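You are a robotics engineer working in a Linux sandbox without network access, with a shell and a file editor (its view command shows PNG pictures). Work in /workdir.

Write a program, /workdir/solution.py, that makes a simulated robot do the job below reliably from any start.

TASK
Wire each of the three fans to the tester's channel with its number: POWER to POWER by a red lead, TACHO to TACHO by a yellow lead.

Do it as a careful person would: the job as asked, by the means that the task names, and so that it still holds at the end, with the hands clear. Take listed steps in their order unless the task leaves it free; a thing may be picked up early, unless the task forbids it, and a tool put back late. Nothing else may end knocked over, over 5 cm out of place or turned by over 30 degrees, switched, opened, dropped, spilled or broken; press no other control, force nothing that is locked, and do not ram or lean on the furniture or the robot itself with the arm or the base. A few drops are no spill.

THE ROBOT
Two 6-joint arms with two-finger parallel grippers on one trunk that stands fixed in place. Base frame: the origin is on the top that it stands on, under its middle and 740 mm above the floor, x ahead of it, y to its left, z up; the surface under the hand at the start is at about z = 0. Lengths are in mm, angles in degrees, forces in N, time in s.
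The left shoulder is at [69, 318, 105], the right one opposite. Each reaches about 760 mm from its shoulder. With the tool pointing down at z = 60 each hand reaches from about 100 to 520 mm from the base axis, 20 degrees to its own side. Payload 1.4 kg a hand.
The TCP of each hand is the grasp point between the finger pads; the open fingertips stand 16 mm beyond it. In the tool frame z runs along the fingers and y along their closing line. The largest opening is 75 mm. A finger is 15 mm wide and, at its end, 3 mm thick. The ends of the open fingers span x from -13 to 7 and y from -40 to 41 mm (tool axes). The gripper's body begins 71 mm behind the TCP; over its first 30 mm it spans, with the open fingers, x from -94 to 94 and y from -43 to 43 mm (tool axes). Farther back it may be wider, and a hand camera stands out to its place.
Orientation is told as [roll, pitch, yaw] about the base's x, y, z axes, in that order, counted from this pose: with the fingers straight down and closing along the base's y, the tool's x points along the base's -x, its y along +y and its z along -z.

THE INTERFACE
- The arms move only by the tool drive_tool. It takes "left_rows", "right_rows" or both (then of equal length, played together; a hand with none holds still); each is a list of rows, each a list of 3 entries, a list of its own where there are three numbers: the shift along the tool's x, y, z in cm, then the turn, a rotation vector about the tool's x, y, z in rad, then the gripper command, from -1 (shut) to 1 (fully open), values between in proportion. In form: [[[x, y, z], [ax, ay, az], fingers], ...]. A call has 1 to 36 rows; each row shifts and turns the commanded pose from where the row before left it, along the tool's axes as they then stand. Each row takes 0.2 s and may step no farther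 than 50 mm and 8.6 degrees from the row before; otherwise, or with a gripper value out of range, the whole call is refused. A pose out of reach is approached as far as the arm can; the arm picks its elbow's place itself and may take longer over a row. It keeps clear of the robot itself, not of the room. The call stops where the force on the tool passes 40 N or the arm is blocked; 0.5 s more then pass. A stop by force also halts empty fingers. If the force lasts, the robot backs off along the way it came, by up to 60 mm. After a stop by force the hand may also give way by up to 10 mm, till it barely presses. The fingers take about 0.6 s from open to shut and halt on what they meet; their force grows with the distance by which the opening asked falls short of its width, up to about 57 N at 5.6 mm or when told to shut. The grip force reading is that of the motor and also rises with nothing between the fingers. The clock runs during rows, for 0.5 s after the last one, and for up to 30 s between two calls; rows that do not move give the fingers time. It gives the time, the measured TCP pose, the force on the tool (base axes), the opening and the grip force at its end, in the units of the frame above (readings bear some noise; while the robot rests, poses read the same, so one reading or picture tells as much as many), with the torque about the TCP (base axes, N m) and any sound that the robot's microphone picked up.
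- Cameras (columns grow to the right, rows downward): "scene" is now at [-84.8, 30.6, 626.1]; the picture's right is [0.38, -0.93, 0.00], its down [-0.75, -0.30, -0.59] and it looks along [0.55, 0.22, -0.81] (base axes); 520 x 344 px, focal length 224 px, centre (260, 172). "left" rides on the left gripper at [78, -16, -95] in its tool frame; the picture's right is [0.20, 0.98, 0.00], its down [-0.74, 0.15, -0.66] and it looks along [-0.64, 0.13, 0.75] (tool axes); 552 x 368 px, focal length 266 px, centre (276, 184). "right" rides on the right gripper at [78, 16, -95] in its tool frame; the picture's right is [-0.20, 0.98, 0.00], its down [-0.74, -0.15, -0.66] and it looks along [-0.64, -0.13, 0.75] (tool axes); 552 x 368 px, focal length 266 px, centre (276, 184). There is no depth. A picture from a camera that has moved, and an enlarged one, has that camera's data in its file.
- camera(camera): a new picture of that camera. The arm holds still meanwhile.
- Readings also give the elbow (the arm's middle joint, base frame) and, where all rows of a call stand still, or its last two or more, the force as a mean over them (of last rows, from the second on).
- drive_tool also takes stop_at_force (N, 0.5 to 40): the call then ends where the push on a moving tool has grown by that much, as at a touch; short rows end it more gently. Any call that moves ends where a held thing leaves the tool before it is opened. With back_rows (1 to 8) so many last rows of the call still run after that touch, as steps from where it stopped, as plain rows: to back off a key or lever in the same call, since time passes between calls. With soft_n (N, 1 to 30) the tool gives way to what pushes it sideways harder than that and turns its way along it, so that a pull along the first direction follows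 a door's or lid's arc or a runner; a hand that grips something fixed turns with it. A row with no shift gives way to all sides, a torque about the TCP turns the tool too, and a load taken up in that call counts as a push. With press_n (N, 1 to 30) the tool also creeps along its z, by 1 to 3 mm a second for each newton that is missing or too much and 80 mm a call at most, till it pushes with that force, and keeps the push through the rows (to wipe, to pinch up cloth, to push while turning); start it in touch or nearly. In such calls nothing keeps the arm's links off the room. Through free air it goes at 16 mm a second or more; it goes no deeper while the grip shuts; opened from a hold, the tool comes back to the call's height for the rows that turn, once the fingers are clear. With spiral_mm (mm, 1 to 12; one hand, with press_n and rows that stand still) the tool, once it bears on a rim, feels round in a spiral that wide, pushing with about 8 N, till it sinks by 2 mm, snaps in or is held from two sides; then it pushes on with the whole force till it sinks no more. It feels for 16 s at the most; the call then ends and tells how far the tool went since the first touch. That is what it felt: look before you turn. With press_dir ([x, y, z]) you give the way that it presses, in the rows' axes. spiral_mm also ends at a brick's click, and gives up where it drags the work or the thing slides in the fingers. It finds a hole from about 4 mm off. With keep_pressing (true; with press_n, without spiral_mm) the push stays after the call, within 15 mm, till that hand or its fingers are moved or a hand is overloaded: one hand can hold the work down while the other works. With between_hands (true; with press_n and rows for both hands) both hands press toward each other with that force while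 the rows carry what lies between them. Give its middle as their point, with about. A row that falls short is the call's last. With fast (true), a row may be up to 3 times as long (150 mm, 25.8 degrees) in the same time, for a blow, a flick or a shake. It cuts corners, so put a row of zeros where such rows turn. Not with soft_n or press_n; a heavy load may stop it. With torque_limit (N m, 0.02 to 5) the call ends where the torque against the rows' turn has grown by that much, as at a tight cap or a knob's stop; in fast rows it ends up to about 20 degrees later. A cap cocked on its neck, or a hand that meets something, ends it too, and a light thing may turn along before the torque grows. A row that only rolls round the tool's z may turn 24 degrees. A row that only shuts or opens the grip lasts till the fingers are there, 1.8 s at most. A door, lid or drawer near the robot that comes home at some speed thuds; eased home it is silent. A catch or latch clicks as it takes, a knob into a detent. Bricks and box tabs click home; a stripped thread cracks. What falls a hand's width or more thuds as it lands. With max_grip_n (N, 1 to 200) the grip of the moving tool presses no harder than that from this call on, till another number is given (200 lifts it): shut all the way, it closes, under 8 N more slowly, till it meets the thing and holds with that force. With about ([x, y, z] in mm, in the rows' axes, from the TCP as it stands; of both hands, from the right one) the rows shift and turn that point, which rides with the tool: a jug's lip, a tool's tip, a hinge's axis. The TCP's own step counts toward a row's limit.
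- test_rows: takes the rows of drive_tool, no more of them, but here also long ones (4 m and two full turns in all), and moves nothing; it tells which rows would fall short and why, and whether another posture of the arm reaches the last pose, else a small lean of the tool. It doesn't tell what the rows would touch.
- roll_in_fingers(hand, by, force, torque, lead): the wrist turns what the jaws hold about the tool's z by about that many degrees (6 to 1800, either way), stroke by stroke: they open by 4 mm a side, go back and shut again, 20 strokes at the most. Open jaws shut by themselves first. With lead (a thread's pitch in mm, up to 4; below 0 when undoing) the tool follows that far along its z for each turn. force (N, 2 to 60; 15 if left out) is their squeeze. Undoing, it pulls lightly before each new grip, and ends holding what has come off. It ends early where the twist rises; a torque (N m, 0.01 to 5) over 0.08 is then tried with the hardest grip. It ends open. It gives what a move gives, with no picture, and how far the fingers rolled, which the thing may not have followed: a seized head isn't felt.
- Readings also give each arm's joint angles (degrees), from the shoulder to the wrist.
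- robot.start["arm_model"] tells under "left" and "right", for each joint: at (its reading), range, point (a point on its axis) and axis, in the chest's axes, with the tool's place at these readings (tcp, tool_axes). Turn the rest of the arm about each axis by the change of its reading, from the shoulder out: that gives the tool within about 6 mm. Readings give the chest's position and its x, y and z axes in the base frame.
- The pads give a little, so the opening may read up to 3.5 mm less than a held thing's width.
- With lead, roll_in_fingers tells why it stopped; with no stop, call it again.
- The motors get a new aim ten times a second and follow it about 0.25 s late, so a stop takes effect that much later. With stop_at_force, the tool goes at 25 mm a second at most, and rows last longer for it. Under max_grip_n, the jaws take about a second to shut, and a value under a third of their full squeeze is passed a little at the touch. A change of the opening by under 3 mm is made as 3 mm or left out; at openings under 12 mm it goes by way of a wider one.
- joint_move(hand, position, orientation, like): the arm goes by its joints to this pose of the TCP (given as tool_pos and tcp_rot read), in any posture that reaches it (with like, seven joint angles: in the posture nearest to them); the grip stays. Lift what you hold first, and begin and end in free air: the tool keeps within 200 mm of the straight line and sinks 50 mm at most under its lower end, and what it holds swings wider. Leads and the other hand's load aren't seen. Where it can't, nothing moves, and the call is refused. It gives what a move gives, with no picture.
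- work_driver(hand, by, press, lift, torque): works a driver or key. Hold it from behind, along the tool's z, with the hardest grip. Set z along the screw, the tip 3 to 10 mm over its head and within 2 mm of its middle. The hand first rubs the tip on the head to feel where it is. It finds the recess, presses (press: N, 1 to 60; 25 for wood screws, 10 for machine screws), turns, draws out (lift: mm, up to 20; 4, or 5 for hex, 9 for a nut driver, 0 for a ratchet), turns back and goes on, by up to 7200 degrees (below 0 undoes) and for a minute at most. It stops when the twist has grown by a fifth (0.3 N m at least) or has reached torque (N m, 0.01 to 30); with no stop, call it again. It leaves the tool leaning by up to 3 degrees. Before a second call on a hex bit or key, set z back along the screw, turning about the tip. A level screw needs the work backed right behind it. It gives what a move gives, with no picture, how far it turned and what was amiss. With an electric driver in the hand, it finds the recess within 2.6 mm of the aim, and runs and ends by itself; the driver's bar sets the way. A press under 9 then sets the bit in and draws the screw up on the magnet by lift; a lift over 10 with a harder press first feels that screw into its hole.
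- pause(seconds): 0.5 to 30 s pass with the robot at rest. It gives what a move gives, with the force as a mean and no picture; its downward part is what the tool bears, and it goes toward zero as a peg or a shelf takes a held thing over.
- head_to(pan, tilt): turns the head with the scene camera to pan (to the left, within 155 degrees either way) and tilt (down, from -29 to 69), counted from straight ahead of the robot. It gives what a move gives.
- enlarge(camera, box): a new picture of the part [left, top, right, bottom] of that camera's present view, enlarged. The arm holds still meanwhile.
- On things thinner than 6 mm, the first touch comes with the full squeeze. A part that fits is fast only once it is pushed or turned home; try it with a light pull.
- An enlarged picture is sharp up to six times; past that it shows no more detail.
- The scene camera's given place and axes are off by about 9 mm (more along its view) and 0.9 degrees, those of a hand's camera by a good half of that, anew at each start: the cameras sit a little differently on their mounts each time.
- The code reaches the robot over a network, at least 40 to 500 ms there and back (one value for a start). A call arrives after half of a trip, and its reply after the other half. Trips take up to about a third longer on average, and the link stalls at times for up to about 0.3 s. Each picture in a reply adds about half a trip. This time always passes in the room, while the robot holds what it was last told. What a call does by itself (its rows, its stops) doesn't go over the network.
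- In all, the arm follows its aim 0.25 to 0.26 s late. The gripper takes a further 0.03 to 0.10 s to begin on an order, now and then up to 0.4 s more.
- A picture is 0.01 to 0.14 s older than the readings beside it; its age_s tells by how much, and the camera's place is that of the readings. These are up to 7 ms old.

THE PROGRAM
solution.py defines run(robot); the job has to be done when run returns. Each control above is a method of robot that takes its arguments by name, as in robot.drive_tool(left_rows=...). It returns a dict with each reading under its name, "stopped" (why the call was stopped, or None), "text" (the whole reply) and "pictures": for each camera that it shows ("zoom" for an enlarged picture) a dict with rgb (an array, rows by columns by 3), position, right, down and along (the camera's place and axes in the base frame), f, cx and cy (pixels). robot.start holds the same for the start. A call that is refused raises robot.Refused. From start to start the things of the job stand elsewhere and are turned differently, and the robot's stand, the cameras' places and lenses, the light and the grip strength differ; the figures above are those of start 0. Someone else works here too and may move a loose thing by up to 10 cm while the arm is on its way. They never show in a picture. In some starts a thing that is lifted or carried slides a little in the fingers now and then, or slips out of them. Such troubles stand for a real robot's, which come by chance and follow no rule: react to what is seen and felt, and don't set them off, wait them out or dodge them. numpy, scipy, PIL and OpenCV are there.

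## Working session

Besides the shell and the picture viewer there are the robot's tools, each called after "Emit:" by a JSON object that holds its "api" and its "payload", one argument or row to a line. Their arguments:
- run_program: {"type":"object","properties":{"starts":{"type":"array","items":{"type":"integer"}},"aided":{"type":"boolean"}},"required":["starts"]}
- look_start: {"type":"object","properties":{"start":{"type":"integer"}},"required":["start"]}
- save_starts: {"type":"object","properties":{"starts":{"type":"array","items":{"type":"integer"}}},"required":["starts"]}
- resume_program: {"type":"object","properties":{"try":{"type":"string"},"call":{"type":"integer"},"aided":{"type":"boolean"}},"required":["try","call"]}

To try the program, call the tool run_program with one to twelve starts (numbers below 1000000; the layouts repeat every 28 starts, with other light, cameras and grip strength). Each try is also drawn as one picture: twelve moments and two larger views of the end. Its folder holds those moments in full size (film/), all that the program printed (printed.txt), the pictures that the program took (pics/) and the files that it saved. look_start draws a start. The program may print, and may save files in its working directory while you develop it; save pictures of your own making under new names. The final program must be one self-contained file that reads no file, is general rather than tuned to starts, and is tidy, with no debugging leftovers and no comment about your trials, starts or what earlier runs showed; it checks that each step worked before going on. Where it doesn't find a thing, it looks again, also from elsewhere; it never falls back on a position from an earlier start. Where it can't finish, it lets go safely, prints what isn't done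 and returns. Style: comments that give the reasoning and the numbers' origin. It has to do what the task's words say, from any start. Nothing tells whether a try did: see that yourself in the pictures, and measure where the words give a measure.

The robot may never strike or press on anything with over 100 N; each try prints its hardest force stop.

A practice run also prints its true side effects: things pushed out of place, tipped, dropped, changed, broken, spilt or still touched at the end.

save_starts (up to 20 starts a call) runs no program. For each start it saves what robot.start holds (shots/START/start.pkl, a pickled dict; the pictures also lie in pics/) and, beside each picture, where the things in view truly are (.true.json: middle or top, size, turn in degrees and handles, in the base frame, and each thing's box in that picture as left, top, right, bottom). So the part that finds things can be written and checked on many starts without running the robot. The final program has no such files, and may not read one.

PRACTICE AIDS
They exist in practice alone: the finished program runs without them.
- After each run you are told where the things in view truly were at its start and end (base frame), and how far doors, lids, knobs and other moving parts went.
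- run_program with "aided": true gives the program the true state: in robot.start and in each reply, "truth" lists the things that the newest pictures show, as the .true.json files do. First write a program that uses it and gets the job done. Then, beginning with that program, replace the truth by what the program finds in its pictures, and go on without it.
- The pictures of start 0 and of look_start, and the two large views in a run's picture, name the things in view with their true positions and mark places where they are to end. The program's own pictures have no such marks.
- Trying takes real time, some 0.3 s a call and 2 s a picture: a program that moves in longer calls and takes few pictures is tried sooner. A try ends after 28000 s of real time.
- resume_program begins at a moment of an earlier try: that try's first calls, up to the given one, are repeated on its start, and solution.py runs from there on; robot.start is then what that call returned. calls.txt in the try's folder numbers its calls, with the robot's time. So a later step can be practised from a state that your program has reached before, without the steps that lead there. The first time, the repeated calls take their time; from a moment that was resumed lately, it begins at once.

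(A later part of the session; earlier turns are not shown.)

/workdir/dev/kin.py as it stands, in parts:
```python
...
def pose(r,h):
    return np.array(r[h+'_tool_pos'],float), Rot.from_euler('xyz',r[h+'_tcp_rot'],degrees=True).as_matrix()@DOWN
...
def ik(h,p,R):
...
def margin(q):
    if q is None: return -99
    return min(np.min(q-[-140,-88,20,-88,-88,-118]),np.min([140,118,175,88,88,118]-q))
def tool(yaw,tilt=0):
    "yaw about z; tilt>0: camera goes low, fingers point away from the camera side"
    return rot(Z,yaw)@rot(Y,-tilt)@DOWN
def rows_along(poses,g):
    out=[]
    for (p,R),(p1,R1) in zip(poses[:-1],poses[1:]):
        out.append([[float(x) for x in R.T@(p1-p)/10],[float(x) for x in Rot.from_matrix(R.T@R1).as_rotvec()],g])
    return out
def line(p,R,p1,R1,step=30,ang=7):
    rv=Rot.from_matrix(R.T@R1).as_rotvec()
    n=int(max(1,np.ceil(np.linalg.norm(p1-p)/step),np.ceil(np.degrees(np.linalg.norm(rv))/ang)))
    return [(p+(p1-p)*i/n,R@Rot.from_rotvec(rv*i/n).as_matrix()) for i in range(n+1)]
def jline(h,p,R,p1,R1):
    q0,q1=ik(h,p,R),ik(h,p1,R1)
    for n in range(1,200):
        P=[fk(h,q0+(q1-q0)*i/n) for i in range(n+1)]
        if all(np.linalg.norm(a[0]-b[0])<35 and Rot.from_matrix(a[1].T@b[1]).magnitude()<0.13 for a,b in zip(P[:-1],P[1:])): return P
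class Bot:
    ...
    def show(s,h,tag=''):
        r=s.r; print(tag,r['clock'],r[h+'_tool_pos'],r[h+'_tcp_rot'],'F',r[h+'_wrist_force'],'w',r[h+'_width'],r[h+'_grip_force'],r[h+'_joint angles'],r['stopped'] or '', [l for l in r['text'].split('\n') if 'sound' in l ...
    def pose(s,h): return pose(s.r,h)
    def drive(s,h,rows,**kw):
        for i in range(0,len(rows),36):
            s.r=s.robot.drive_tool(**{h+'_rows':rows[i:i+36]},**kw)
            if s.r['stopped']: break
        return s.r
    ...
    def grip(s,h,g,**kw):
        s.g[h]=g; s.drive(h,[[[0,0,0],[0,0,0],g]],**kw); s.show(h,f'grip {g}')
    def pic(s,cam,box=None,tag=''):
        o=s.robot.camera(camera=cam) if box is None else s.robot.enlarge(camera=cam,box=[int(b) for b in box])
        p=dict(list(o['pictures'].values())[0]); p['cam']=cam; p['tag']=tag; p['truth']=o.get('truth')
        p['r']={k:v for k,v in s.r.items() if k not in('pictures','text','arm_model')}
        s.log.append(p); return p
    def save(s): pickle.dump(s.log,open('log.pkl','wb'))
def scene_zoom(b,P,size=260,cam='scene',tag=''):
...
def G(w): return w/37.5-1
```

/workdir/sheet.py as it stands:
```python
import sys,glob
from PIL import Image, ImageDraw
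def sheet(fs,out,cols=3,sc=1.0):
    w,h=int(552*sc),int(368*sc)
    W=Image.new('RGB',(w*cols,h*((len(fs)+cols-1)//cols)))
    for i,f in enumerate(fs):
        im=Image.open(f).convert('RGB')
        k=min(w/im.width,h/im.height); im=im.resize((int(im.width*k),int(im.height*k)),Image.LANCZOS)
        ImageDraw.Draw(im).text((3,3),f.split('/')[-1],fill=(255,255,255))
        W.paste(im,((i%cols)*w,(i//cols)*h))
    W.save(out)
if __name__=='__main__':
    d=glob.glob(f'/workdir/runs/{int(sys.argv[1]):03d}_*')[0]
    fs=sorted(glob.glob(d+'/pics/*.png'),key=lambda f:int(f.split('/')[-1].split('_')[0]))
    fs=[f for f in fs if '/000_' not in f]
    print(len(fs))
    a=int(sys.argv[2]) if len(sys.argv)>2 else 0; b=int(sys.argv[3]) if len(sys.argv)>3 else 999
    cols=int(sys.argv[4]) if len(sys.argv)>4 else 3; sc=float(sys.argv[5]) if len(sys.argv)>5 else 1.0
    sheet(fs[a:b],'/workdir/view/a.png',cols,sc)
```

```bash
cd /workdir; cut -c1-175 runs/006_start0/printed.txt; python3 sheet.py 6 0 18 4 0.85
```

```text
go [ 300. -400.  200.] err [-0.6  1.3  0. ] [ 0.3  0.4 -0.1] m13 1.8 [299.4, -398.7, 200.0] [0.3, -19.6, -0.2] F [5.5, -0.7, 3.0] w 74.9 0.1 [-23.8, -8.1, 0.0, 94.5, 75.7, 82.
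go [250. 350. 200.] err [1.4 1.8 0.7] [ 0.4 -0.2  0. ] m10 4.7 [251.4, 351.8, 200.7] [0.4, -20.2, -0.1] F [1.9, 3.0, 5.1] w 74.9 0.0 [-16.1, -21.6, 0.0, 104.2, 78.0, 84.8, -15
go [231.4 -23.7 120. ] err [-3.  -1.7  2.1] [-0.6  0.1  0.4] m7 8.7 [228.4, -25.4, 122.1] [0.1, -0.6, -112.6] F [1.1, -2.8, 1.2] w 36.0 0.0 [67.4, 27.7, 0.0, 70.5, 81.2, 89.6,
go [231.4 -23.7  45. ] err [-1.1 -0.7  2.7] [-0.3  0.1 -0.5] m23 10.0 [230.3, -24.4, 47.7] [0.0, -0.3, -113.5] F [-1.1, 3.9, 0.0] w 36.0 0.1 [67.2, 28.7, 0.0, 86.1, 65.0, 89.8
go [231.4 -23.7  26. ] err [ 0.5  0.1 -0.7] [ 0.3 -0.1 -0.1] m27 11.2 [231.9, -23.6, 25.3] [0.0, 0.3, -113.1] F [-1.0, -0.3, 1.8] w 36.0 0.0 [67.1, 30.3, 0.0, 89.0, 60.9, 90.2
   truth [('y', [184.0, -2.0, 7.0], -105.0, 90), ('y', [230.0, -16.0, 7.0], -113.0, 90)]
step [0, 0, -2] 12.7 [230.6, -24.6, 23.5] [0.1, 0.1, -113.2] F [1.1, -1.2, 2.3] w 36.0 0.1 [67.3, 30.3, 0.0, 89.3, 60.4, 90.2, -45.9]  
step [0, 0, -2] 13.6 [232.5, -23.8, 21.6] [0.1, 0.1, -113.0] F [0.2, 0.0, 1.3] w 36.0 0.0 [67.0, 30.5, 0.0, 89.5, 60.0, 90.2, -46.0]  
step [0, 0, -2] 14.4 [231.2, -25.0, 20.2] [0.1, 0.1, -113.2] F [2.4, -6.2, 1.4] w 36.0 0.1 [67.2, 30.6, 0.0, 89.7, 59.7, 90.2, -46.0]  
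step [0, 0, -2] 15.3 [232.7, -24.2, 17.9] [0.1, 0.1, -113.0] F [0.7, -1.4, 3.0] w 36.0 0.1 [67.0, 30.8, 0.0, 89.9, 59.3, 90.2, -46.0]  
step [0, 0, -2] 16.2 [232.7, -24.2, 17.5] [0.1, 0.1, -113.0] F [0.3, -3.0, 3.6] w 36.0 0.1 [67.0, 30.9, 0.0, 89.9, 59.2, 90.2, -46.0]  
step [0, 0, -2] 17.1 [232.7, -24.3, 17.5] [0.1, 0.1, -113.0] F [-1.6, 1.1, 4.0] w 36.0 0.0 [67.0, 30.9, 0.0, 89.9, 59.2, 90.2, -46.0]  
step [0, 0, -2] 18.0 [232.3, -24.4, 17.5] [0.1, 0.1, -113.0] F [-0.3, -3.2, 4.3] w 36.0 0.2 [67.0, 30.8, 0.0, 90.0, 59.2, 90.2, -46.0]  
step [0, 0, -2] 18.9 [232.8, -24.1, 17.4] [0.1, 0.2, -113.0] F [-0.8, -2.6, 8.3] w 36.0 0.0 [67.0, 30.9, 0.0, 90.0, 59.2, 90.2, -46.0]  
   truth [('y', [184.0, -2.0, 7.0], -105.0, 90), ('y', [230.0, -16.0, 7.0], -113.0, 90)]
step [0, 0, 5] 20.4 [232.1, -24.2, 18.0] [0.2, 0.2, -113.0] F [0.6, -2.9, 1.9] w 36.0 0.0 [67.1, 30.8, 0.0, 90.0, 59.3, 90.2, -46.0]  
grip -1 22.9 [233.1, -25.4, 17.6] [0.6, 0.3, -113.3] F [-3.4, 6.0, 0.2] w 13.4 17.0 [67.2, 30.9, 0.0, 89.9, 59.0, 90.6, -46.1]  
   truth [('y', [184.0, -2.0, 7.0], -105.0, 90), ('y', [235.0, -17.0, 7.0], 136.0, 90)]
   truth [('y', [235.0, -17.0, 7.0], 136.0, 90)]
go [231.4 -23.7  80. ] err [  0.8   2.  -10.2] [0.8 0.5 0.3] m16 24.8 [232.2, -21.7, 69.8] [-0.8, 0.5, -112.7] F [-2.5, 3.4, -2.7] w 13.4 16.4 [66.8, 28.8, 0.0, 81.1, 71.1, 89
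   truth [('r', [345.0, -62.0, 7.0], -94.0, 90), ('r', [393.0, -68.0, 7.0], -81.0, 90), ('y', [184.0, -2.0, 7.0], -28.0, 90), ('y', [233.0, -15.0, 59.0], 142.0, 90)]
   truth [('y', [233.0, -15.0, 59.0], 142.0, 90)]
go [231.4 -23.7 180. ] err [ 0.2 -0.   1.3] [0.1 0.  0.4] m9 27.4 [231.6, -23.7, 181.3] [-0.1, -19.9, -112.6] F [-1.5, 0.3, -3.4] w 13.4 17.0 [60.1, 17.3, 0.0, 70.9, 79.5, 74.
   truth [('r', [345.0, -62.0, 7.0], -94.0, 90), ('r', [393.0, -68.0, 7.0], -81.0, 90), ('y', [173.0, 4.0, 11.0], -9.0, 67), ('y', [231.0, -19.0, 169.0], -115.0, 70)]
go [345. 100. 110.] err [-1.4 -1.8  1.3] [ 0.2  0.6 -0.7] m41 31.6 [343.6, 98.2, 111.3] [0.2, -29.4, -0.8] F [-3.1, 0.6, -0.9] w 13.4 16.7 [40.0, 2.8, 0.0, 106.2, 47.5, 108.2,
   truth [('r', [345.0, -62.0, 7.0], -94.0, 90), ('r', [393.0, -68.0, 7.0], -81.0, 90), ('y', [229.0, 4.0, 9.0], 91.0, 90), ('y', [337.0, 97.0, 99.0], -3.0, 62)]
13
```

View /workdir/view/a.png

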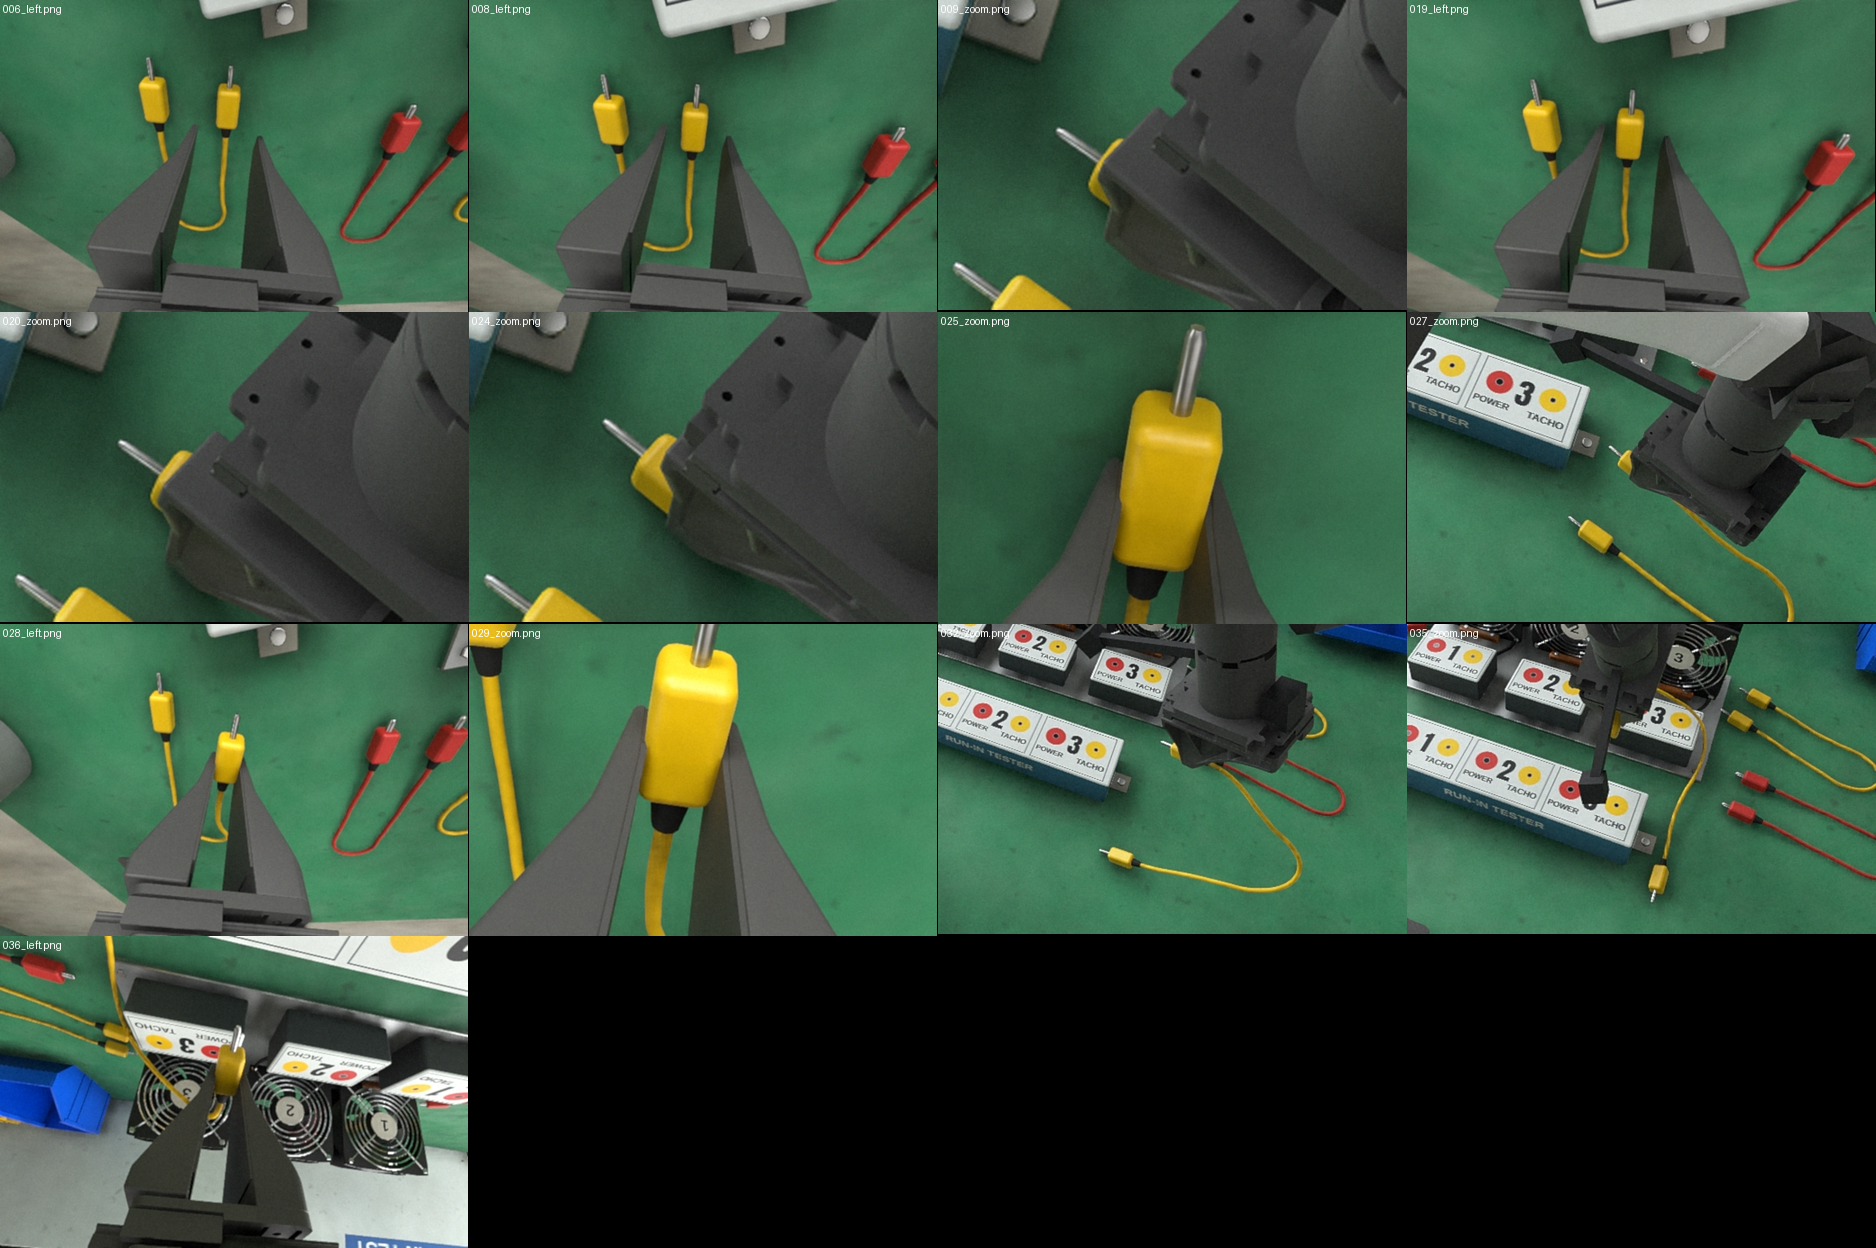

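```bash
cd /workdir/dev; cat >> kin.py <<'E'
class Bot2(Bot):
    def __init__(s,robot):
        super().__init__(robot); s.cmd={h:s.pose(h) for h in ('left','right')}
    def path(s,h,P,tag='',**kw):
        s.drive(h,rows_along([s.cmd[h]]+P,s.g[h]),**kw); s.cmd[h]=P[-1]
        p,R=s.pose(h); p1,R1=P[-1]
        s.show(h,f'{tag} to {p1.round(1)} err {(p-p1).round(1)} {np.degrees(Rot.from_matrix(R@R1.T).as_rotvec()).round(1)} m{margin(ik(h,p1,R1)):.0f}')
    def go(s,h,p1,R1=None,joint=False,step=30,**kw):
        p1=np.array(p1,float); p,R=s.cmd[h]; R1=R if R1 is None else R1
        s.path(h,(jline(h,p,R,p1,R1) if joint else line(p,R,p1,R1,step))[1:],**kw)
    def step(s,h,d,**kw): s.go(h,s.cmd[h][0]+d,**kw)
E
cat > e4.py <<'E'
def run(robot):
    b=Bot2(robot); h='left'
    b.go('right',[300,-400,200],tool(0,20),joint=True)
    b.go(h,[250,350,200],tool(0,20),joint=True)
    a=np.array([np.cos(np.radians(67)),np.sin(np.radians(67)),0])
    P=np.array([230,-16,0])-4*a+[-1,-3,0]
    R=tool(67-180,0)
    b.g[h]=G(36)
    b.go(h,P+[0,0,120],R,joint=True)
    b.go(h,P+[0,0,35],R)
    b.go(h,P+[0,0,14],R,step=7)
    b.grip(h,-1,max_grip_n=8); scene_zoom(b,P,80,h)
    b.go(h,P+[0,0,100],R)
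    b.go(h,[345,150,110],tool(0,30),joint=True); scene_zoom(b,[300,50,50],500); scene_zoom(b,b.pose(h)[0],80,h)
    b.go('right',[335,-110,150],tool(90,35),joint=True)
    b.go('right',[335,-110,75],tool(90,35))
    piv=np.array([0,0,10.]); L=31; wall=302+4
    def at(beta,tilt,push=0):
        R=tool(0,tilt); Q=np.array([wall+2+L*np.cos(np.radians(beta))-push,150,18+L*np.sin(np.radians(beta))])
        return Q-R@piv,R
    b.go(h,at(30,30,-8)[0]+[0,0,40],tool(0,30))
    b.go(h,*at(30,30,-8)); scene_zoom(b,[320,150,40],110,'right')
    for beta,tilt in ((30,30),(45,30),(60,28),(70,25),(80,22),(90,20),(100,20)):
        b.go(h,*at(beta,tilt,1),step=3); scene_zoom(b,[320,150,40],110,'right')
    b.grip(h,-1,max_grip_n=60); scene_zoom(b,[320,150,40],110,'right')
    b.step(h,[20,0,0]); scene_zoom(b,[320,150,40],110,'right')
    b.step(h,[0,0,50]); scene_zoom(b,b.pose(h)[0],80,h); b.pic(h); b.pic('right'); scene_zoom(b,[300,50,50],500)
    b.save()
E
cat kin.py e4.py > ../solution.py
```

```text
(no output)
```

Emit:
{"api": "run_program", "payload": {
  "starts": [0],
  "aided": true
}}

```text
start 0: the program ran to its end; ended at 42 s after 39 calls; force stops 0; side effects: ri yellow0 b is still touched; picture: runs/007_start0/film.png
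truly, at the start (base frame, mm): red test lead middle [261.0, 489.0, 3.0]; red plug middle [183.0, 420.0, 7.0], turned -115.0 degrees; red plug middle [223.0, 393.0, 7.0], turned -114.0 degrees; red test lead middle [355.0, -164.0, 3.0]; red plug middle [345.0, -62.0, 7.0], turned -94.0 degrees; red plug middle [393.0, -68.0, 7.0], turned -81.0 degrees; red test lead middle [441.0, 520.0, 4.0]; red plug middle [475.0, 422.0, 7.0], turned -154.0 degrees; red plug middle [517.0, 450.0, 7.0], turned -96.0 degrees; yellow test lead middle [178.0, -107.0, 3.0]; yellow plug middle [184.0, -2.0, 7.0], turned -105.0 degrees; yellow plug middle [230.0, -16.0, 7.0], turned -113.0 degrees; yellow test lead middle [424.0, 562.0, 4.0]; yellow plug middle [364.0, 476.0, 7.0], turned -108.0 degrees; yellow plug middle [412.0, 455.0, 7.0], turned -38.0 degrees; yellow test lead middle [468.0, -138.0, 3.0]
truly, at the end (base frame, mm): red test lead middle [261.0, 489.0, 3.0]; red plug middle [223.0, 393.0, 7.0], turned -114.0 degrees; red test lead middle [355.0, -164.0, 3.0]; red plug middle [345.0, -62.0, 7.0], turned -85.0 degrees; red plug middle [393.0, -68.0, 7.0], turned -81.0 degrees; red test lead middle [441.0, 520.0, 4.0]; red plug middle [475.0, 422.0, 7.0], turned -154.0 degrees; red plug middle [517.0, 450.0, 7.0], turned -96.0 degrees; yellow test lead middle [379.0, 81.0, 70.0]; yellow plug middle [265.0, 31.0, 13.0], turned 13.0 degrees; yellow plug middle [313.0, 152.0, 90.0], turned 0.0 degrees; yellow plug middle [364.0, 476.0, 7.0], turned -108.0 degrees; yellow plug middle [412.0, 455.0, 7.0], turned -38.0 degrees; yellow test lead middle [468.0, -138.0, 3.0]; yellow plug middle [477.0, -33.0, 7.0], turned 72.0 degrees; yellow plug middle [523.0, -48.0,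 7.0], turned -115.0 degrees
 [330.0, 150.0, 31.0], -3.0, 62)]
 to [328.8 150.   42.2] err [4.2 0.8 2.2] [ 0.2 -0.7  0.4] m46 28.0 [333.0, 150.8, 44.4] [0.2, -30.7, 0.3] F [6.0, -3.3, 1.0] w 13.7 8.2 [33.6, -3.4, 0.0, 128.7, 28.7, 106.8, 30.1]  
   truth [('y', [328.0, 151.0, 31.0], -1.0, 61)]
 to [323.9 150.   48.6] err [ 8.8 -1.4  2.6] [-0.4 -1.8  0.3] m46 29.6 [332.7, 148.6, 51.2] [-0.5, -31.8, 0.6] F [3.5, -1.8, -3.8] w 13.7 8.0 [34.1, -4.9, 0.0, 128.7, 28.9, 107.1, 30.4]  
   truth [('y', [328.0, 149.0, 38.0], -2.0, 60)]
 to [317.8 150.   53.7] err [13.9 -2.   3.6] [-0.5 -3.5  0.7] m48 31.2 [331.7, 148.0, 57.3] [-0.6, -31.5, 1.0] F [4.0, 0.9, -0.3] w 13.7 8.3 [34.3, -5.2, 0.0, 127.5, 30.8, 107.1, 31.0]  
   truth [('y', [327.0, 149.0, 44.0], -2.0, 58)]
 to [313.4 150.   56.2] err [16.7 -3.2  6.1] [-0.6 -4.7  0.7] m50 32.5 [330.1, 146.8, 62.3] [-0.7, -29.7, 1.0] F [3.9, -0.9, -1.7] w 13.7 8.5 [33.9, -4.6, 0.0, 125.1, 34.0, 105.8, 31.0]  
   truth [('y', [327.0, 148.0, 49.0], -2.0, 55)]
 to [308.6 150.   57.8] err [20.1 -2.4  7. ] [-0.7 -5.4  1.1] m47 33.9 [328.7, 147.6, 64.8] [-0.8, -27.4, 1.4] F [5.3, -1.9, 0.6] w 13.7 8.4 [33.2, -3.6, 0.0, 123.0, 37.0, 104.5, 31.3]  
   truth [('y', [326.0, 148.0, 50.0], -1.0, 51)]
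 to [303.6 150.   58.4] err [23.1 -2.1  7.1] [-0.6 -6.   1.1] m44 35.3 [326.7, 147.9, 65.5] [-0.7, -26.0, 1.4] F [2.5, 1.5, -0.8] w 13.7 8.1 [32.9, -2.9, 0.0, 121.8, 38.8, 103.7, 31.4]  
   truth [('y', [325.0, 148.0, 51.0], -1.0, 49)]
 to [298.2 150.   57.9] err [27.2 -2.4  8.9] [-0.6 -6.2  1.3] m44 36.7 [325.4, 147.6, 66.8] [-0.8, -26.2, 1.6] F [6.7, -0.5, 0.7] w 13.7 8.8 [33.1, -3.5, 0.0, 122.1, 38.9, 103.9, 31.8]  
   truth [('y', [324.0, 148.0, 52.0], 0.0, 46)]
grip -1 38.4 [325.8, 147.4, 66.8] [-0.9, -26.3, 1.6] F [5.5, 0.2, 1.0] w 13.0 57.1 [33.1, -3.4, 0.0, 122.1, 38.8, 103.9, 31.7]  
   truth [('y', [324.0, 148.0, 52.0], 0.0, 46)]
 to [318.2 150.   57.9] err [11.4 -3.5  3.1] [-0.8 -3.2  0.1] m45 39.6 [329.6, 146.5, 61.0] [-0.9, -23.2, 0.4] F [-4.5, 2.5, -2.4] w 13.0 57.1 [31.7, -0.2, 0.0, 119.7, 40.1, 101.3, 29.9]  
   truth [('y', [325.0, 145.0, 46.0], -2.0, 50)]
 to [318.2 150.  107.9] err [ 0.4  1.9 -2.6] [ 0.9 -0.2 -0.1] m33 41.0 [318.6, 151.9, 105.3] [1.0, -20.2, -0.4] F [-1.8, 1.2, -3.4] w 13.0 57.3 [31.9, -1.6, 0.0, 110.3, 54.4, 101.3, 30.0]  
   truth [('y', [313.0, 152.0, 90.0], 0.0, 53)]
   truth [('r', [345.0, -62.0, 7.0], -85.0, 90), ('r', [393.0, -68.0, 7.0], -81.0, 90), ('y', [265.0, 31.0, 13.0], 13.0, 72), ('y', [313.0, 152.0, 90.0], 0.0, 53)]
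```

```bash
cd /workdir; cut -c1-165 runs/007_start0/printed.txt; python3 sheet.py 7 0 18 4 0.85
```

```text
 to [ 300. -400.  200.] err [-0.4  1.1  0.1] [ 0.   0.5 -0.2] m13 1.8 [299.6, -398.9, 200.1] [0.0, -19.5, -0.2] F [2.5, -0.4, 0.1] w 74.9 0.1 [-23.7, -8.1, 0.0, 94.4
 to [250. 350. 200.] err [1.2 2.2 0.8] [ 0.3 -0.4  0. ] m10 4.9 [251.2, 352.2, 200.8] [0.3, -20.4, -0.1] F [0.5, -1.4, 3.9] w 74.9 0.0 [-16.4, -21.9, 0.0, 104.3, 77.
 to [227.4 -22.7 120. ] err [-1.3  1.   0.5] [-0.2  0.2  0.5] m7 8.8 [226.1, -21.7, 120.5] [-0.1, -0.3, -112.5] F [-3.8, 9.1, -3.4] w 36.0 0.0 [67.5, 27.0, 0.0, 72.0
 to [227.4 -22.7  35. ] err [-1.5 -0.1  2.2] [-0.3 -0.1  0.1] m26 10.1 [225.9, -22.8, 37.2] [0.2, -0.2, -112.9] F [1.7, -1.7, 1.8] w 36.0 0.1 [67.7, 28.5, 0.0, 88.8,
 to [227.4 -22.7  14. ] err [-1.2 -0.6  3.7] [-0.3 -0.1  0. ] m30 11.4 [226.2, -23.3, 17.7] [0.2, -0.2, -113.0] F [0.1, -1.3, 2.7] w 36.0 0.1 [67.7, 29.8, 0.0, 91.5,
grip -1 13.7 [227.6, -24.3, 17.5] [0.7, -0.3, -113.1] F [1.1, -1.4, 1.3] w 13.7 8.7 [67.7, 29.7, 0.0, 91.6, 58.0, 90.2, -45.4]  
   truth [('y', [230.0, -15.0, 7.0], -112.0, 90)]
 to [227.4 -22.7 100. ] err [-0.8 -0.  -3.9] [ 0.4 -0.1 -0.2] m12 15.3 [226.6, -22.7, 96.1] [-0.1, 0.4, -113.2] F [0.0, 1.4, -3.7] w 13.7 8.2 [67.7, 27.5, 0.0, 77.0,
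 to [345. 150. 110.] err [-1.7 -0.8 -1.2] [ 0.1  0.5 -0.4] m44 19.2 [343.3, 149.2, 108.8] [0.1, -29.5, -0.4] F [2.2, -2.8, -0.1] w 13.7 8.0 [32.2, -4.3, 0.0, 114.0, 
   truth [('r', [345.0, -62.0, 7.0], -85.0, 90), ('r', [393.0, -68.0, 7.0], -81.0, 90), ('y', [265.0, 31.0, 13.0], 9.0, 71), ('y', [336.0, 148.0, 96.0], -3.0, 62)]
   truth [('y', [336.0, 148.0, 96.0], -3.0, 62)]
 to [ 335. -110.  150.] err [-0.3 -0.1  0.8] [-0.1 -0.2 -0.6] m25 23.1 [334.7, -110.1, 150.8] [-0.2, -34.9, 89.5] F [-3.1, -2.4, -2.3] w 74.9 0.1 [25.5, 2.1, 0.0, 98
 to [ 335. -110.   75.] err [ 0.9 -0.4  1.8] [-0.2 -0.3 -0.3] m42 24.4 [335.9, -110.4, 76.8] [-0.4, -34.8, 89.9] F [1.9, 0.8, 3.2] w 74.9 0.1 [25.4, 3.8, 0.0, 113.6,
 to [337.8 150.   82.2] err [-1.1  0.4 -0.9] [ 0.1  0.5 -0.2] m50 25.3 [336.7, 150.4, 81.3] [0.1, -29.5, -0.2] F [4.6, -2.7, 1.4] w 13.7 8.0 [32.8, -4.6, 0.0, 120.6,
 to [337.8 150.   42.2] err [-1.6 -0.7  1.6] [-0.1  0.2 -0.1] m47 26.4 [336.2, 149.3, 43.8] [-0.1, -29.8, -0.1] F [0.2, -0.3, 0.8] w 13.7 7.9 [32.9, -2.3, 0.0, 127.5
   truth [('y', [330.0, 150.0, 31.0], -3.0, 62)]
 to [328.8 150.   42.2] err [4.2 0.8 2.2] [ 0.2 -0.7  0.4] m46 28.0 [333.0, 150.8, 44.4] [0.2, -30.7, 0.3] F [6.0, -3.3, 1.0] w 13.7 8.2 [33.6, -3.4, 0.0, 128.7, 28.
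   truth [('y', [328.0, 151.0, 31.0], -1.0, 61)]
 to [323.9 150.   48.6] err [ 8.8 -1.4  2.6] [-0.4 -1.8  0.3] m46 29.6 [332.7, 148.6, 51.2] [-0.5, -31.8, 0.6] F [3.5, -1.8, -3.8] w 13.7 8.0 [34.1, -4.9, 0.0, 128.7
   truth [('y', [328.0, 149.0, 38.0], -2.0, 60)]
 to [317.8 150.   53.7] err [13.9 -2.   3.6] [-0.5 -3.5  0.7] m48 31.2 [331.7, 148.0, 57.3] [-0.6, -31.5, 1.0] F [4.0, 0.9, -0.3] w 13.7 8.3 [34.3, -5.2, 0.0, 127.5,
   truth [('y', [327.0, 149.0, 44.0], -2.0, 58)]
 to [313.4 150.   56.2] err [16.7 -3.2  6.1] [-0.6 -4.7  0.7] m50 32.5 [330.1, 146.8, 62.3] [-0.7, -29.7, 1.0] F [3.9, -0.9, -1.7] w 13.7 8.5 [33.9, -4.6, 0.0, 125.1
   truth [('y', [327.0, 148.0, 49.0], -2.0, 55)]
 to [308.6 150.   57.8] err [20.1 -2.4  7. ] [-0.7 -5.4  1.1] m47 33.9 [328.7, 147.6, 64.8] [-0.8, -27.4, 1.4] F [5.3, -1.9, 0.6] w 13.7 8.4 [33.2, -3.6, 0.0, 123.0,
   truth [('y', [326.0, 148.0, 50.0], -1.0, 51)]
 to [303.6 150.   58.4] err [23.1 -2.1  7.1] [-0.6 -6.   1.1] m44 35.3 [326.7, 147.9, 65.5] [-0.7, -26.0, 1.4] F [2.5, 1.5, -0.8] w 13.7 8.1 [32.9, -2.9, 0.0, 121.8,
   truth [('y', [325.0, 148.0, 51.0], -1.0, 49)]
 to [298.2 150.   57.9] err [27.2 -2.4  8.9] [-0.6 -6.2  1.3] m44 36.7 [325.4, 147.6, 66.8] [-0.8, -26.2, 1.6] F [6.7, -0.5, 0.7] w 13.7 8.8 [33.1, -3.5, 0.0, 122.1,
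   truth [('y', [324.0, 148.0, 52.0], 0.0, 46)]
grip -1 38.4 [325.8, 147.4, 66.8] [-0.9, -26.3, 1.6] F [5.5, 0.2, 1.0] w 13.0 57.1 [33.1, -3.4, 0.0, 122.1, 38.8, 103.9, 31.7]  
   truth [('y', [324.0, 148.0, 52.0], 0.0, 46)]
 to [318.2 150.   57.9] err [11.4 -3.5  3.1] [-0.8 -3.2  0.1] m45 39.6 [329.6, 146.5, 61.0] [-0.9, -23.2, 0.4] F [-4.5, 2.5, -2.4] w 13.0 57.1 [31.7, -0.2, 0.0, 119.
   truth [('y', [325.0, 145.0, 46.0], -2.0, 50)]
 to [318.2 150.  107.9] err [ 0.4  1.9 -2.6] [ 0.9 -0.2 -0.1] m33 41.0 [318.6, 151.9, 105.3] [1.0, -20.2, -0.4] F [-1.8, 1.2, -3.4] w 13.0 57.3 [31.9, -1.6, 0.0, 110
   truth [('y', [313.0, 152.0, 90.0], 0.0, 53)]
   truth [('r', [345.0, -62.0, 7.0], -85.0, 90), ('r', [393.0, -68.0, 7.0], -81.0, 90), ('y', [265.0, 31.0, 13.0], 13.0, 72), ('y', [313.0, 152.0, 90.0], 0.0, 53)]
17
```

View /workdir/view/a.png

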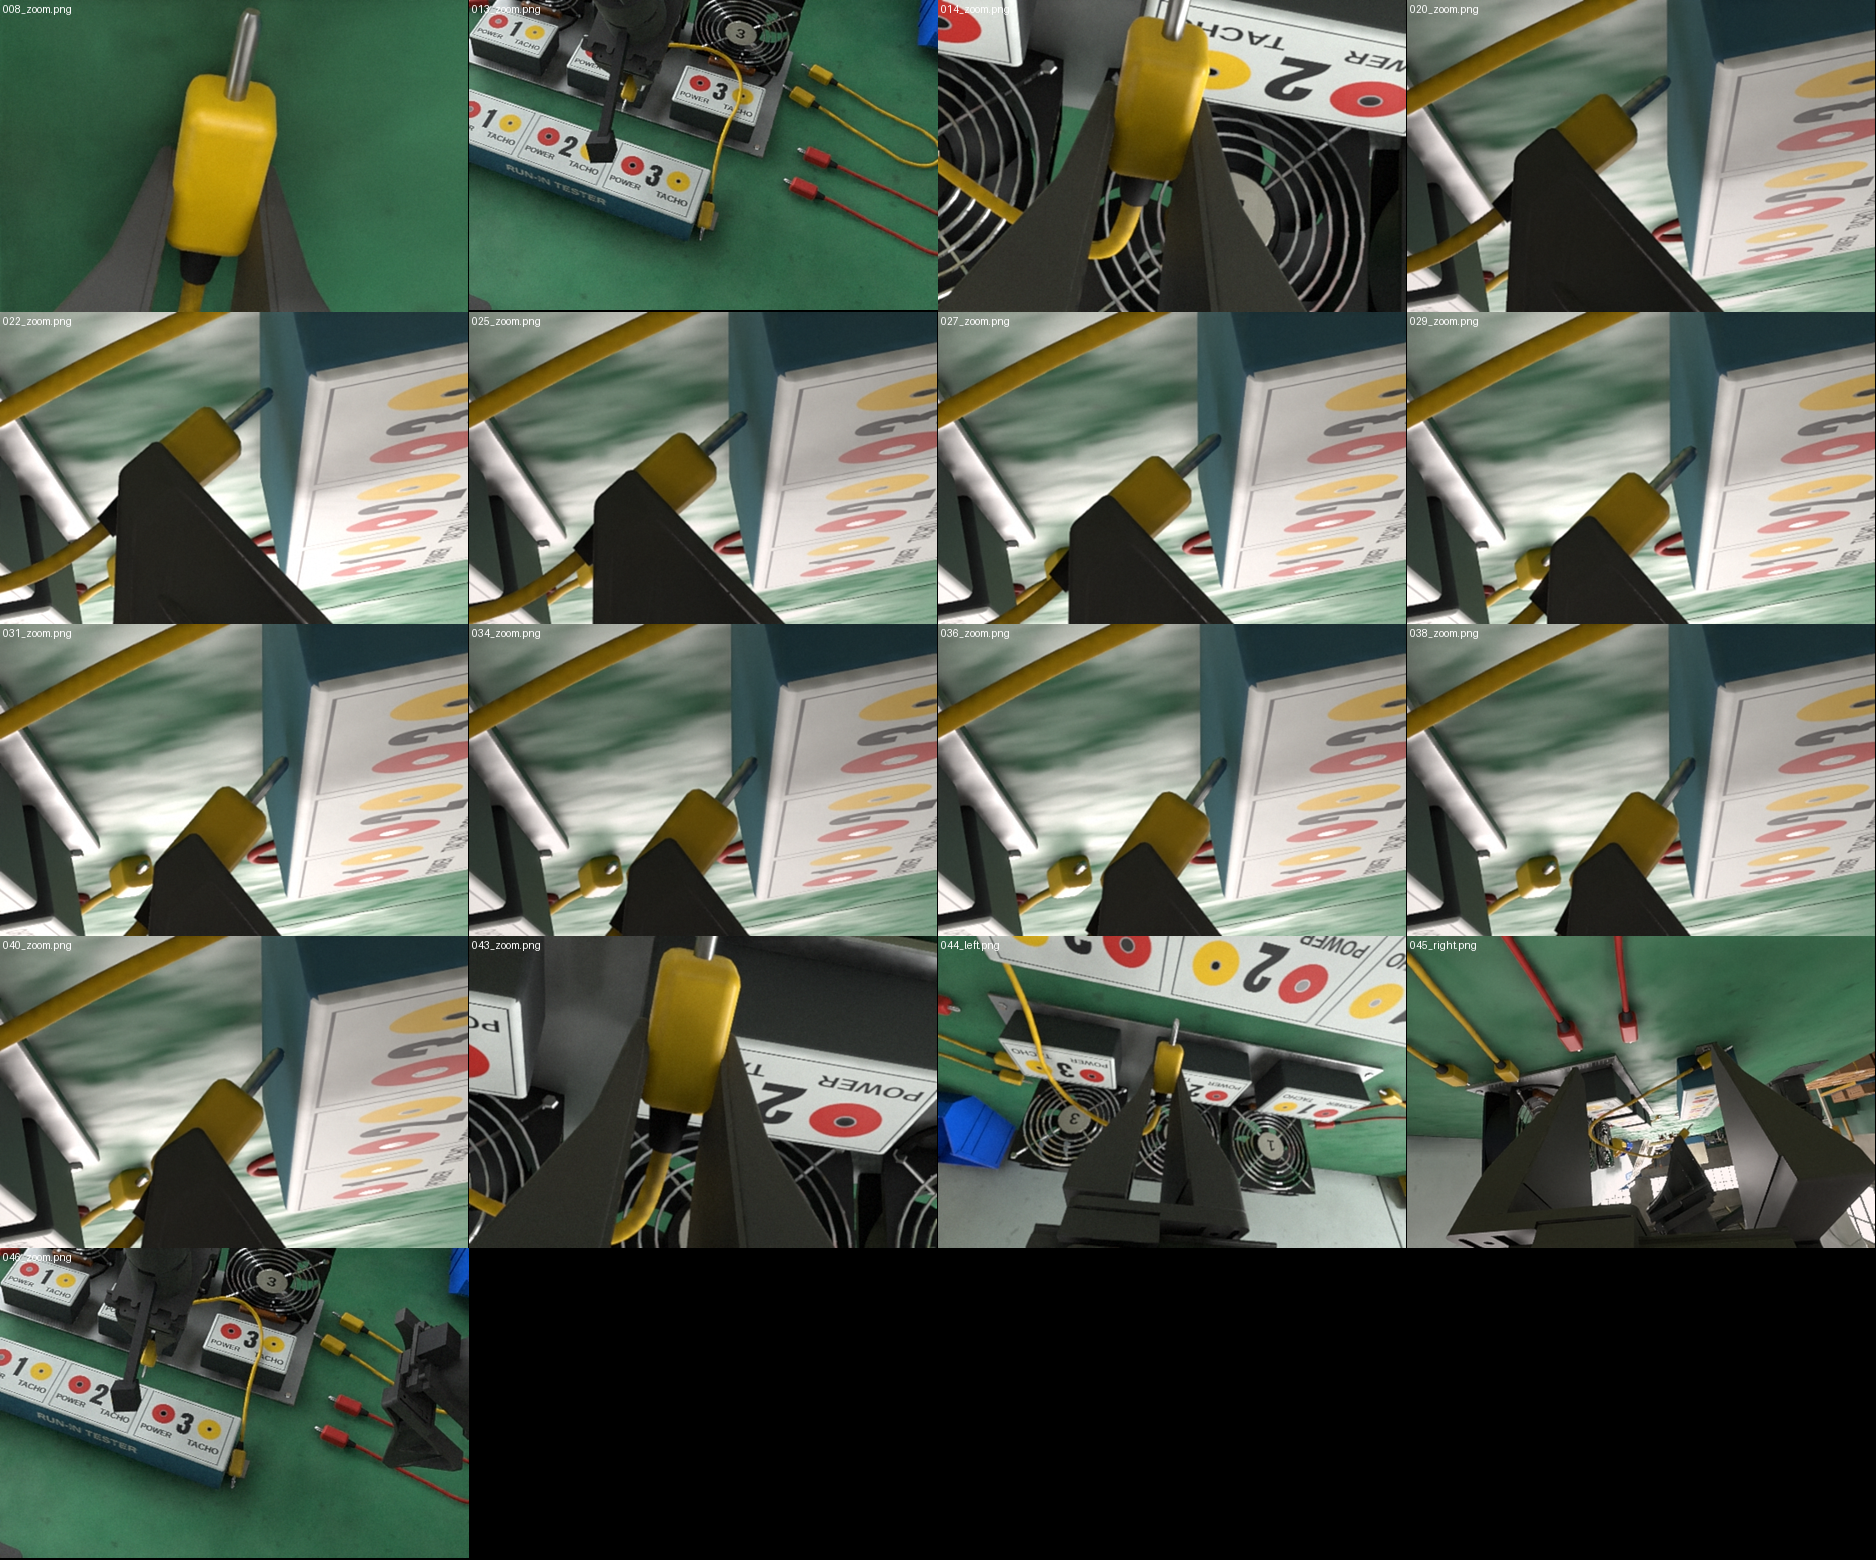

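```bash
cd /workdir/dev; cat > e5.py <<'E'
def run(robot):
    b=Bot2(robot); h='left'
    b.go('right',[300,-400,200],tool(0,20),joint=True)
    b.go(h,[250,350,200],tool(0,20),joint=True)
    a=np.array([np.cos(np.radians(67)),np.sin(np.radians(67)),0])
    P=np.array([230,-16,0])-4*a+[-1,-3,0]
    R=tool(67-180,0)
    b.g[h]=G(36)
    b.go(h,P+[0,0,120],R,joint=True)
    b.go(h,P+[0,0,35],R)
    b.go(h,P+[0,0,14],R,step=7)
    b.grip(h,-1,max_grip_n=20)
    b.go(h,P+[0,0,100],R)
    b.go(h,[345,150,110],tool(0,30),joint=True)
    b.go('right',[335,-110,150],tool(90,35),joint=True)
    b.go('right',[335,-110,75],tool(90,35))
    piv=np.array([0,0,10.]); L=31; wall=302+4
    def at(beta,tilt,push=0):
        R=tool(0,tilt); Q=np.array([wall+2+L*np.cos(np.radians(beta))-push,150,14+L*np.sin(np.radians(beta))])
        return Q-R@piv,R
    b.go(h,at(30,30,-8)[0]+[0,0,40],tool(0,30))
    b.go(h,*at(30,30,-8))
    b.grip(h,-1,max_grip_n=3); scene_zoom(b,[320,150,40],110,'right')
    for beta,tilt,push in ((30,30,4),(45,30,10),(60,28,14),(70,22,14),(80,16,14),(90,10,14),(90,8,22),(90,8,30)):
        b.go(h,*at(beta,tilt,push),step=3); scene_zoom(b,[320,150,40],110,'right')
    b.grip(h,-1,max_grip_n=60); scene_zoom(b,[320,150,40],110,'right')
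    b.step(h,[50,0,0]); scene_zoom(b,[320,150,40],110,'right')
    b.step(h,[0,0,50]); scene_zoom(b,b.pose(h)[0],100,h); b.pic(h); b.pic('right'); scene_zoom(b,[300,50,50],500)
    b.save()
E
cat kin.py e5.py > ../solution.py
```

```text
(no output)
```

Emit:
{"api": "run_program", "payload": {
  "starts": [0],
  "aided": true
}}

```text
start 0: the program ran to its end; ended at 46 s after 39 calls; force stops 0; side effects: ri yellow0 b is still touched; ri yellow0 is still touched; picture: runs/008_start0/film.png
truly, at the start (base frame, mm): red test lead middle [261.0, 489.0, 3.0]; red plug middle [183.0, 420.0, 7.0], turned -115.0 degrees; red plug middle [223.0, 393.0, 7.0], turned -114.0 degrees; red test lead middle [355.0, -164.0, 3.0]; red plug middle [345.0, -62.0, 7.0], turned -94.0 degrees; red plug middle [393.0, -68.0, 7.0], turned -81.0 degrees; red test lead middle [441.0, 520.0, 4.0]; red plug middle [475.0, 422.0, 7.0], turned -154.0 degrees; red plug middle [517.0, 450.0, 7.0], turned -96.0 degrees; yellow test lead middle [178.0, -107.0, 3.0]; yellow plug middle [184.0, -2.0, 7.0], turned -105.0 degrees; yellow plug middle [230.0, -16.0, 7.0], turned -113.0 degrees; yellow test lead middle [424.0, 562.0, 4.0]; yellow plug middle [364.0, 476.0, 7.0], turned -108.0 degrees; yellow plug middle [412.0, 455.0, 7.0], turned -38.0 degrees; yellow test lead middle [468.0, -138.0, 3.0]
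truly, at the end (base frame, mm): red test lead middle [355.0, -164.0, 3.0]; red plug middle [345.0, -62.0, 7.0], turned -87.0 degrees; red plug middle [393.0, -68.0, 7.0], turned -81.0 degrees; red test lead middle [441.0, 520.0, 4.0]; red plug middle [475.0, 422.0, 7.0], turned -154.0 degrees; red plug middle [517.0, 450.0, 7.0], turned -96.0 degrees; yellow test lead middle [371.0, 84.0, 70.0]; yellow plug middle [256.0, 26.0, 10.0], turned 19.0 degrees; yellow plug middle [327.0, 151.0, 81.0], turned -1.0 degrees; yellow plug middle [364.0, 476.0, 7.0], turned -108.0 degrees; yellow plug middle [412.0, 455.0, 7.0], turned -38.0 degrees; yellow test lead middle [468.0, -138.0, 3.0]; yellow plug middle [477.0, -33.0, 7.0], turned 72.0 degrees; yellow plug middle [523.0, -48.0, 7.0], turned -115.0 degrees; blue run-in bench bin middle [705.0, -225.0, 50.0], turned -88.0 degrees
  truth [('y', [328.0, 150.0, 28.0], -2.0, 60)]
 to [314.9 150.   44.6] err [13.5 -1.5  4.8] [-0.4 -3.1  0.7] m44 31.0 [328.4, 148.5, 49.4] [-0.5, -33.1, 1.0] F [3.5, 0.8, -0.5] w 13.9 6.4 [35.1, -6.2, 0.0, 130.7, 27.3, 108.3, 31.3]  
   truth [('y', [325.0, 149.0, 35.0], -1.0, 51)]
 to [304.8 150.   49.7] err [15.3 -1.2  6.3] [-0.3 -4.1  0.8] m45 32.8 [320.1, 148.8, 56.0] [-0.4, -32.1, 1.0] F [0.8, -0.2, -3.4] w 13.9 7.0 [35.8, -7.6, 0.0, 129.9, 30.7, 108.2, 32.3]  
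   truth [('y', [320.0, 149.0, 39.0], 0.0, 34)]
 to [300.9 150.   52.4] err [13.1 -2.3  5.1] [-0.2 -3.9  0.6] m48 34.2 [314.0, 147.7, 57.5] [-0.2, -25.9, 0.7] F [-0.3, 1.6, -1.9] w 13.9 6.2 [34.5, -4.4, 0.0, 125.1, 37.6, 104.4, 32.4]  
   truth [('y', [316.0, 148.0, 40.0], 0.0, 23)]
 to [296.6 150.   54.1] err [16.8 -1.7  4.1] [-0.2 -4.6  0.7] m42 35.6 [313.4, 148.3, 58.2] [-0.2, -20.6, 0.8] F [-0.3, 1.4, -2.3] w 13.9 6.4 [32.7, -0.9, 0.0, 120.6, 42.8, 101.0, 31.7]  
   truth [('y', [316.0, 148.0, 40.0], 0.0, 22)]
 to [292.3 150.   54.8] err [20.4 -1.7  3.8] [-0.3 -5.5  0.3] m36 37.0 [312.7, 148.3, 58.6] [-0.3, -15.5, 0.4] F [-1.3, 4.6, -2.8] w 13.9 6.1 [31.0, 2.6, 0.0, 116.3, 47.6, 97.8, 30.5]  
   truth [('y', [316.0, 148.0, 40.0], 0.0, 23)]
 to [284.6 150.   54.9] err [26.3 -2.   4.1] [-0.2 -6.8  0.7] m35 38.6 [310.9, 148.0, 59.0] [-0.3, -14.8, 0.8] F [3.1, 2.9, 0.0] w 13.9 6.1 [31.0, 2.9, 0.0, 115.9, 48.5, 97.5, 31.0]  
   truth [('y', [315.0, 148.0, 40.0], 0.0, 19)]
 to [276.6 150.   54.9] err [29.5 -3.3  5. ] [-0.3 -6.9  0.8] m35 40.2 [306.1, 146.7, 59.9] [-0.4, -14.9, 0.9] F [6.3, 0.8, 1.0] w 13.9 6.1 [31.7, 1.9, 0.0, 116.7, 48.4, 97.6, 31.7]  
   truth [('y', [314.0, 146.0, 40.0], 0.0, 10)]
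grip -1 41.9 [306.2, 146.9, 59.8] [-0.4, -14.9, 0.7] F [6.4, 0.6, 1.6] w 13.0 56.9 [31.7, 2.0, 0.0, 116.7, 48.4, 97.6, 31.5]  
   truth [('y', [314.0, 147.0, 40.0], 0.0, 10)]
 to [326.6 150.   54.9] err [ 0.1  0.2 -1.3] [ 0.2 -0.6  0. ] m34 43.3 [326.7, 150.2, 53.6] [0.2, -8.6, 0.0] F [-5.5, 2.2, -2.4] w 13.0 56.8 [27.8, 10.8, 0.0, 108.3, 53.4, 94.2, 27.6]  
   truth [('y', [329.0, 149.0, 33.0], -1.0, 17)]
 to [326.6 150.  104.9] err [-1.7  1.6 -3.6] [ 0.6  0.1 -0. ] m23 44.7 [324.9, 151.6, 101.3] [0.6, -7.9, -0.1] F [0.1, -1.1, -2.7] w 13.0 56.8 [27.8, 9.3, 0.0, 99.1, 65.0, 94.2, 27.4]  
   truth [('y', [327.0, 151.0, 80.0], -1.0, 18)]
   truth [('r', [345.0, -62.0, 7.0], -87.0, 90), ('r', [393.0, -68.0, 7.0], -81.0, 90), ('y', [256.0, 26.0, 10.0], 19.0, 73), ('y', [327.0, 151.0, 81.0], -1.0, 18)]
```

```bash
cd /workdir; python3 sheet.py 8 0 16 4 0.7
```

```text
15
```

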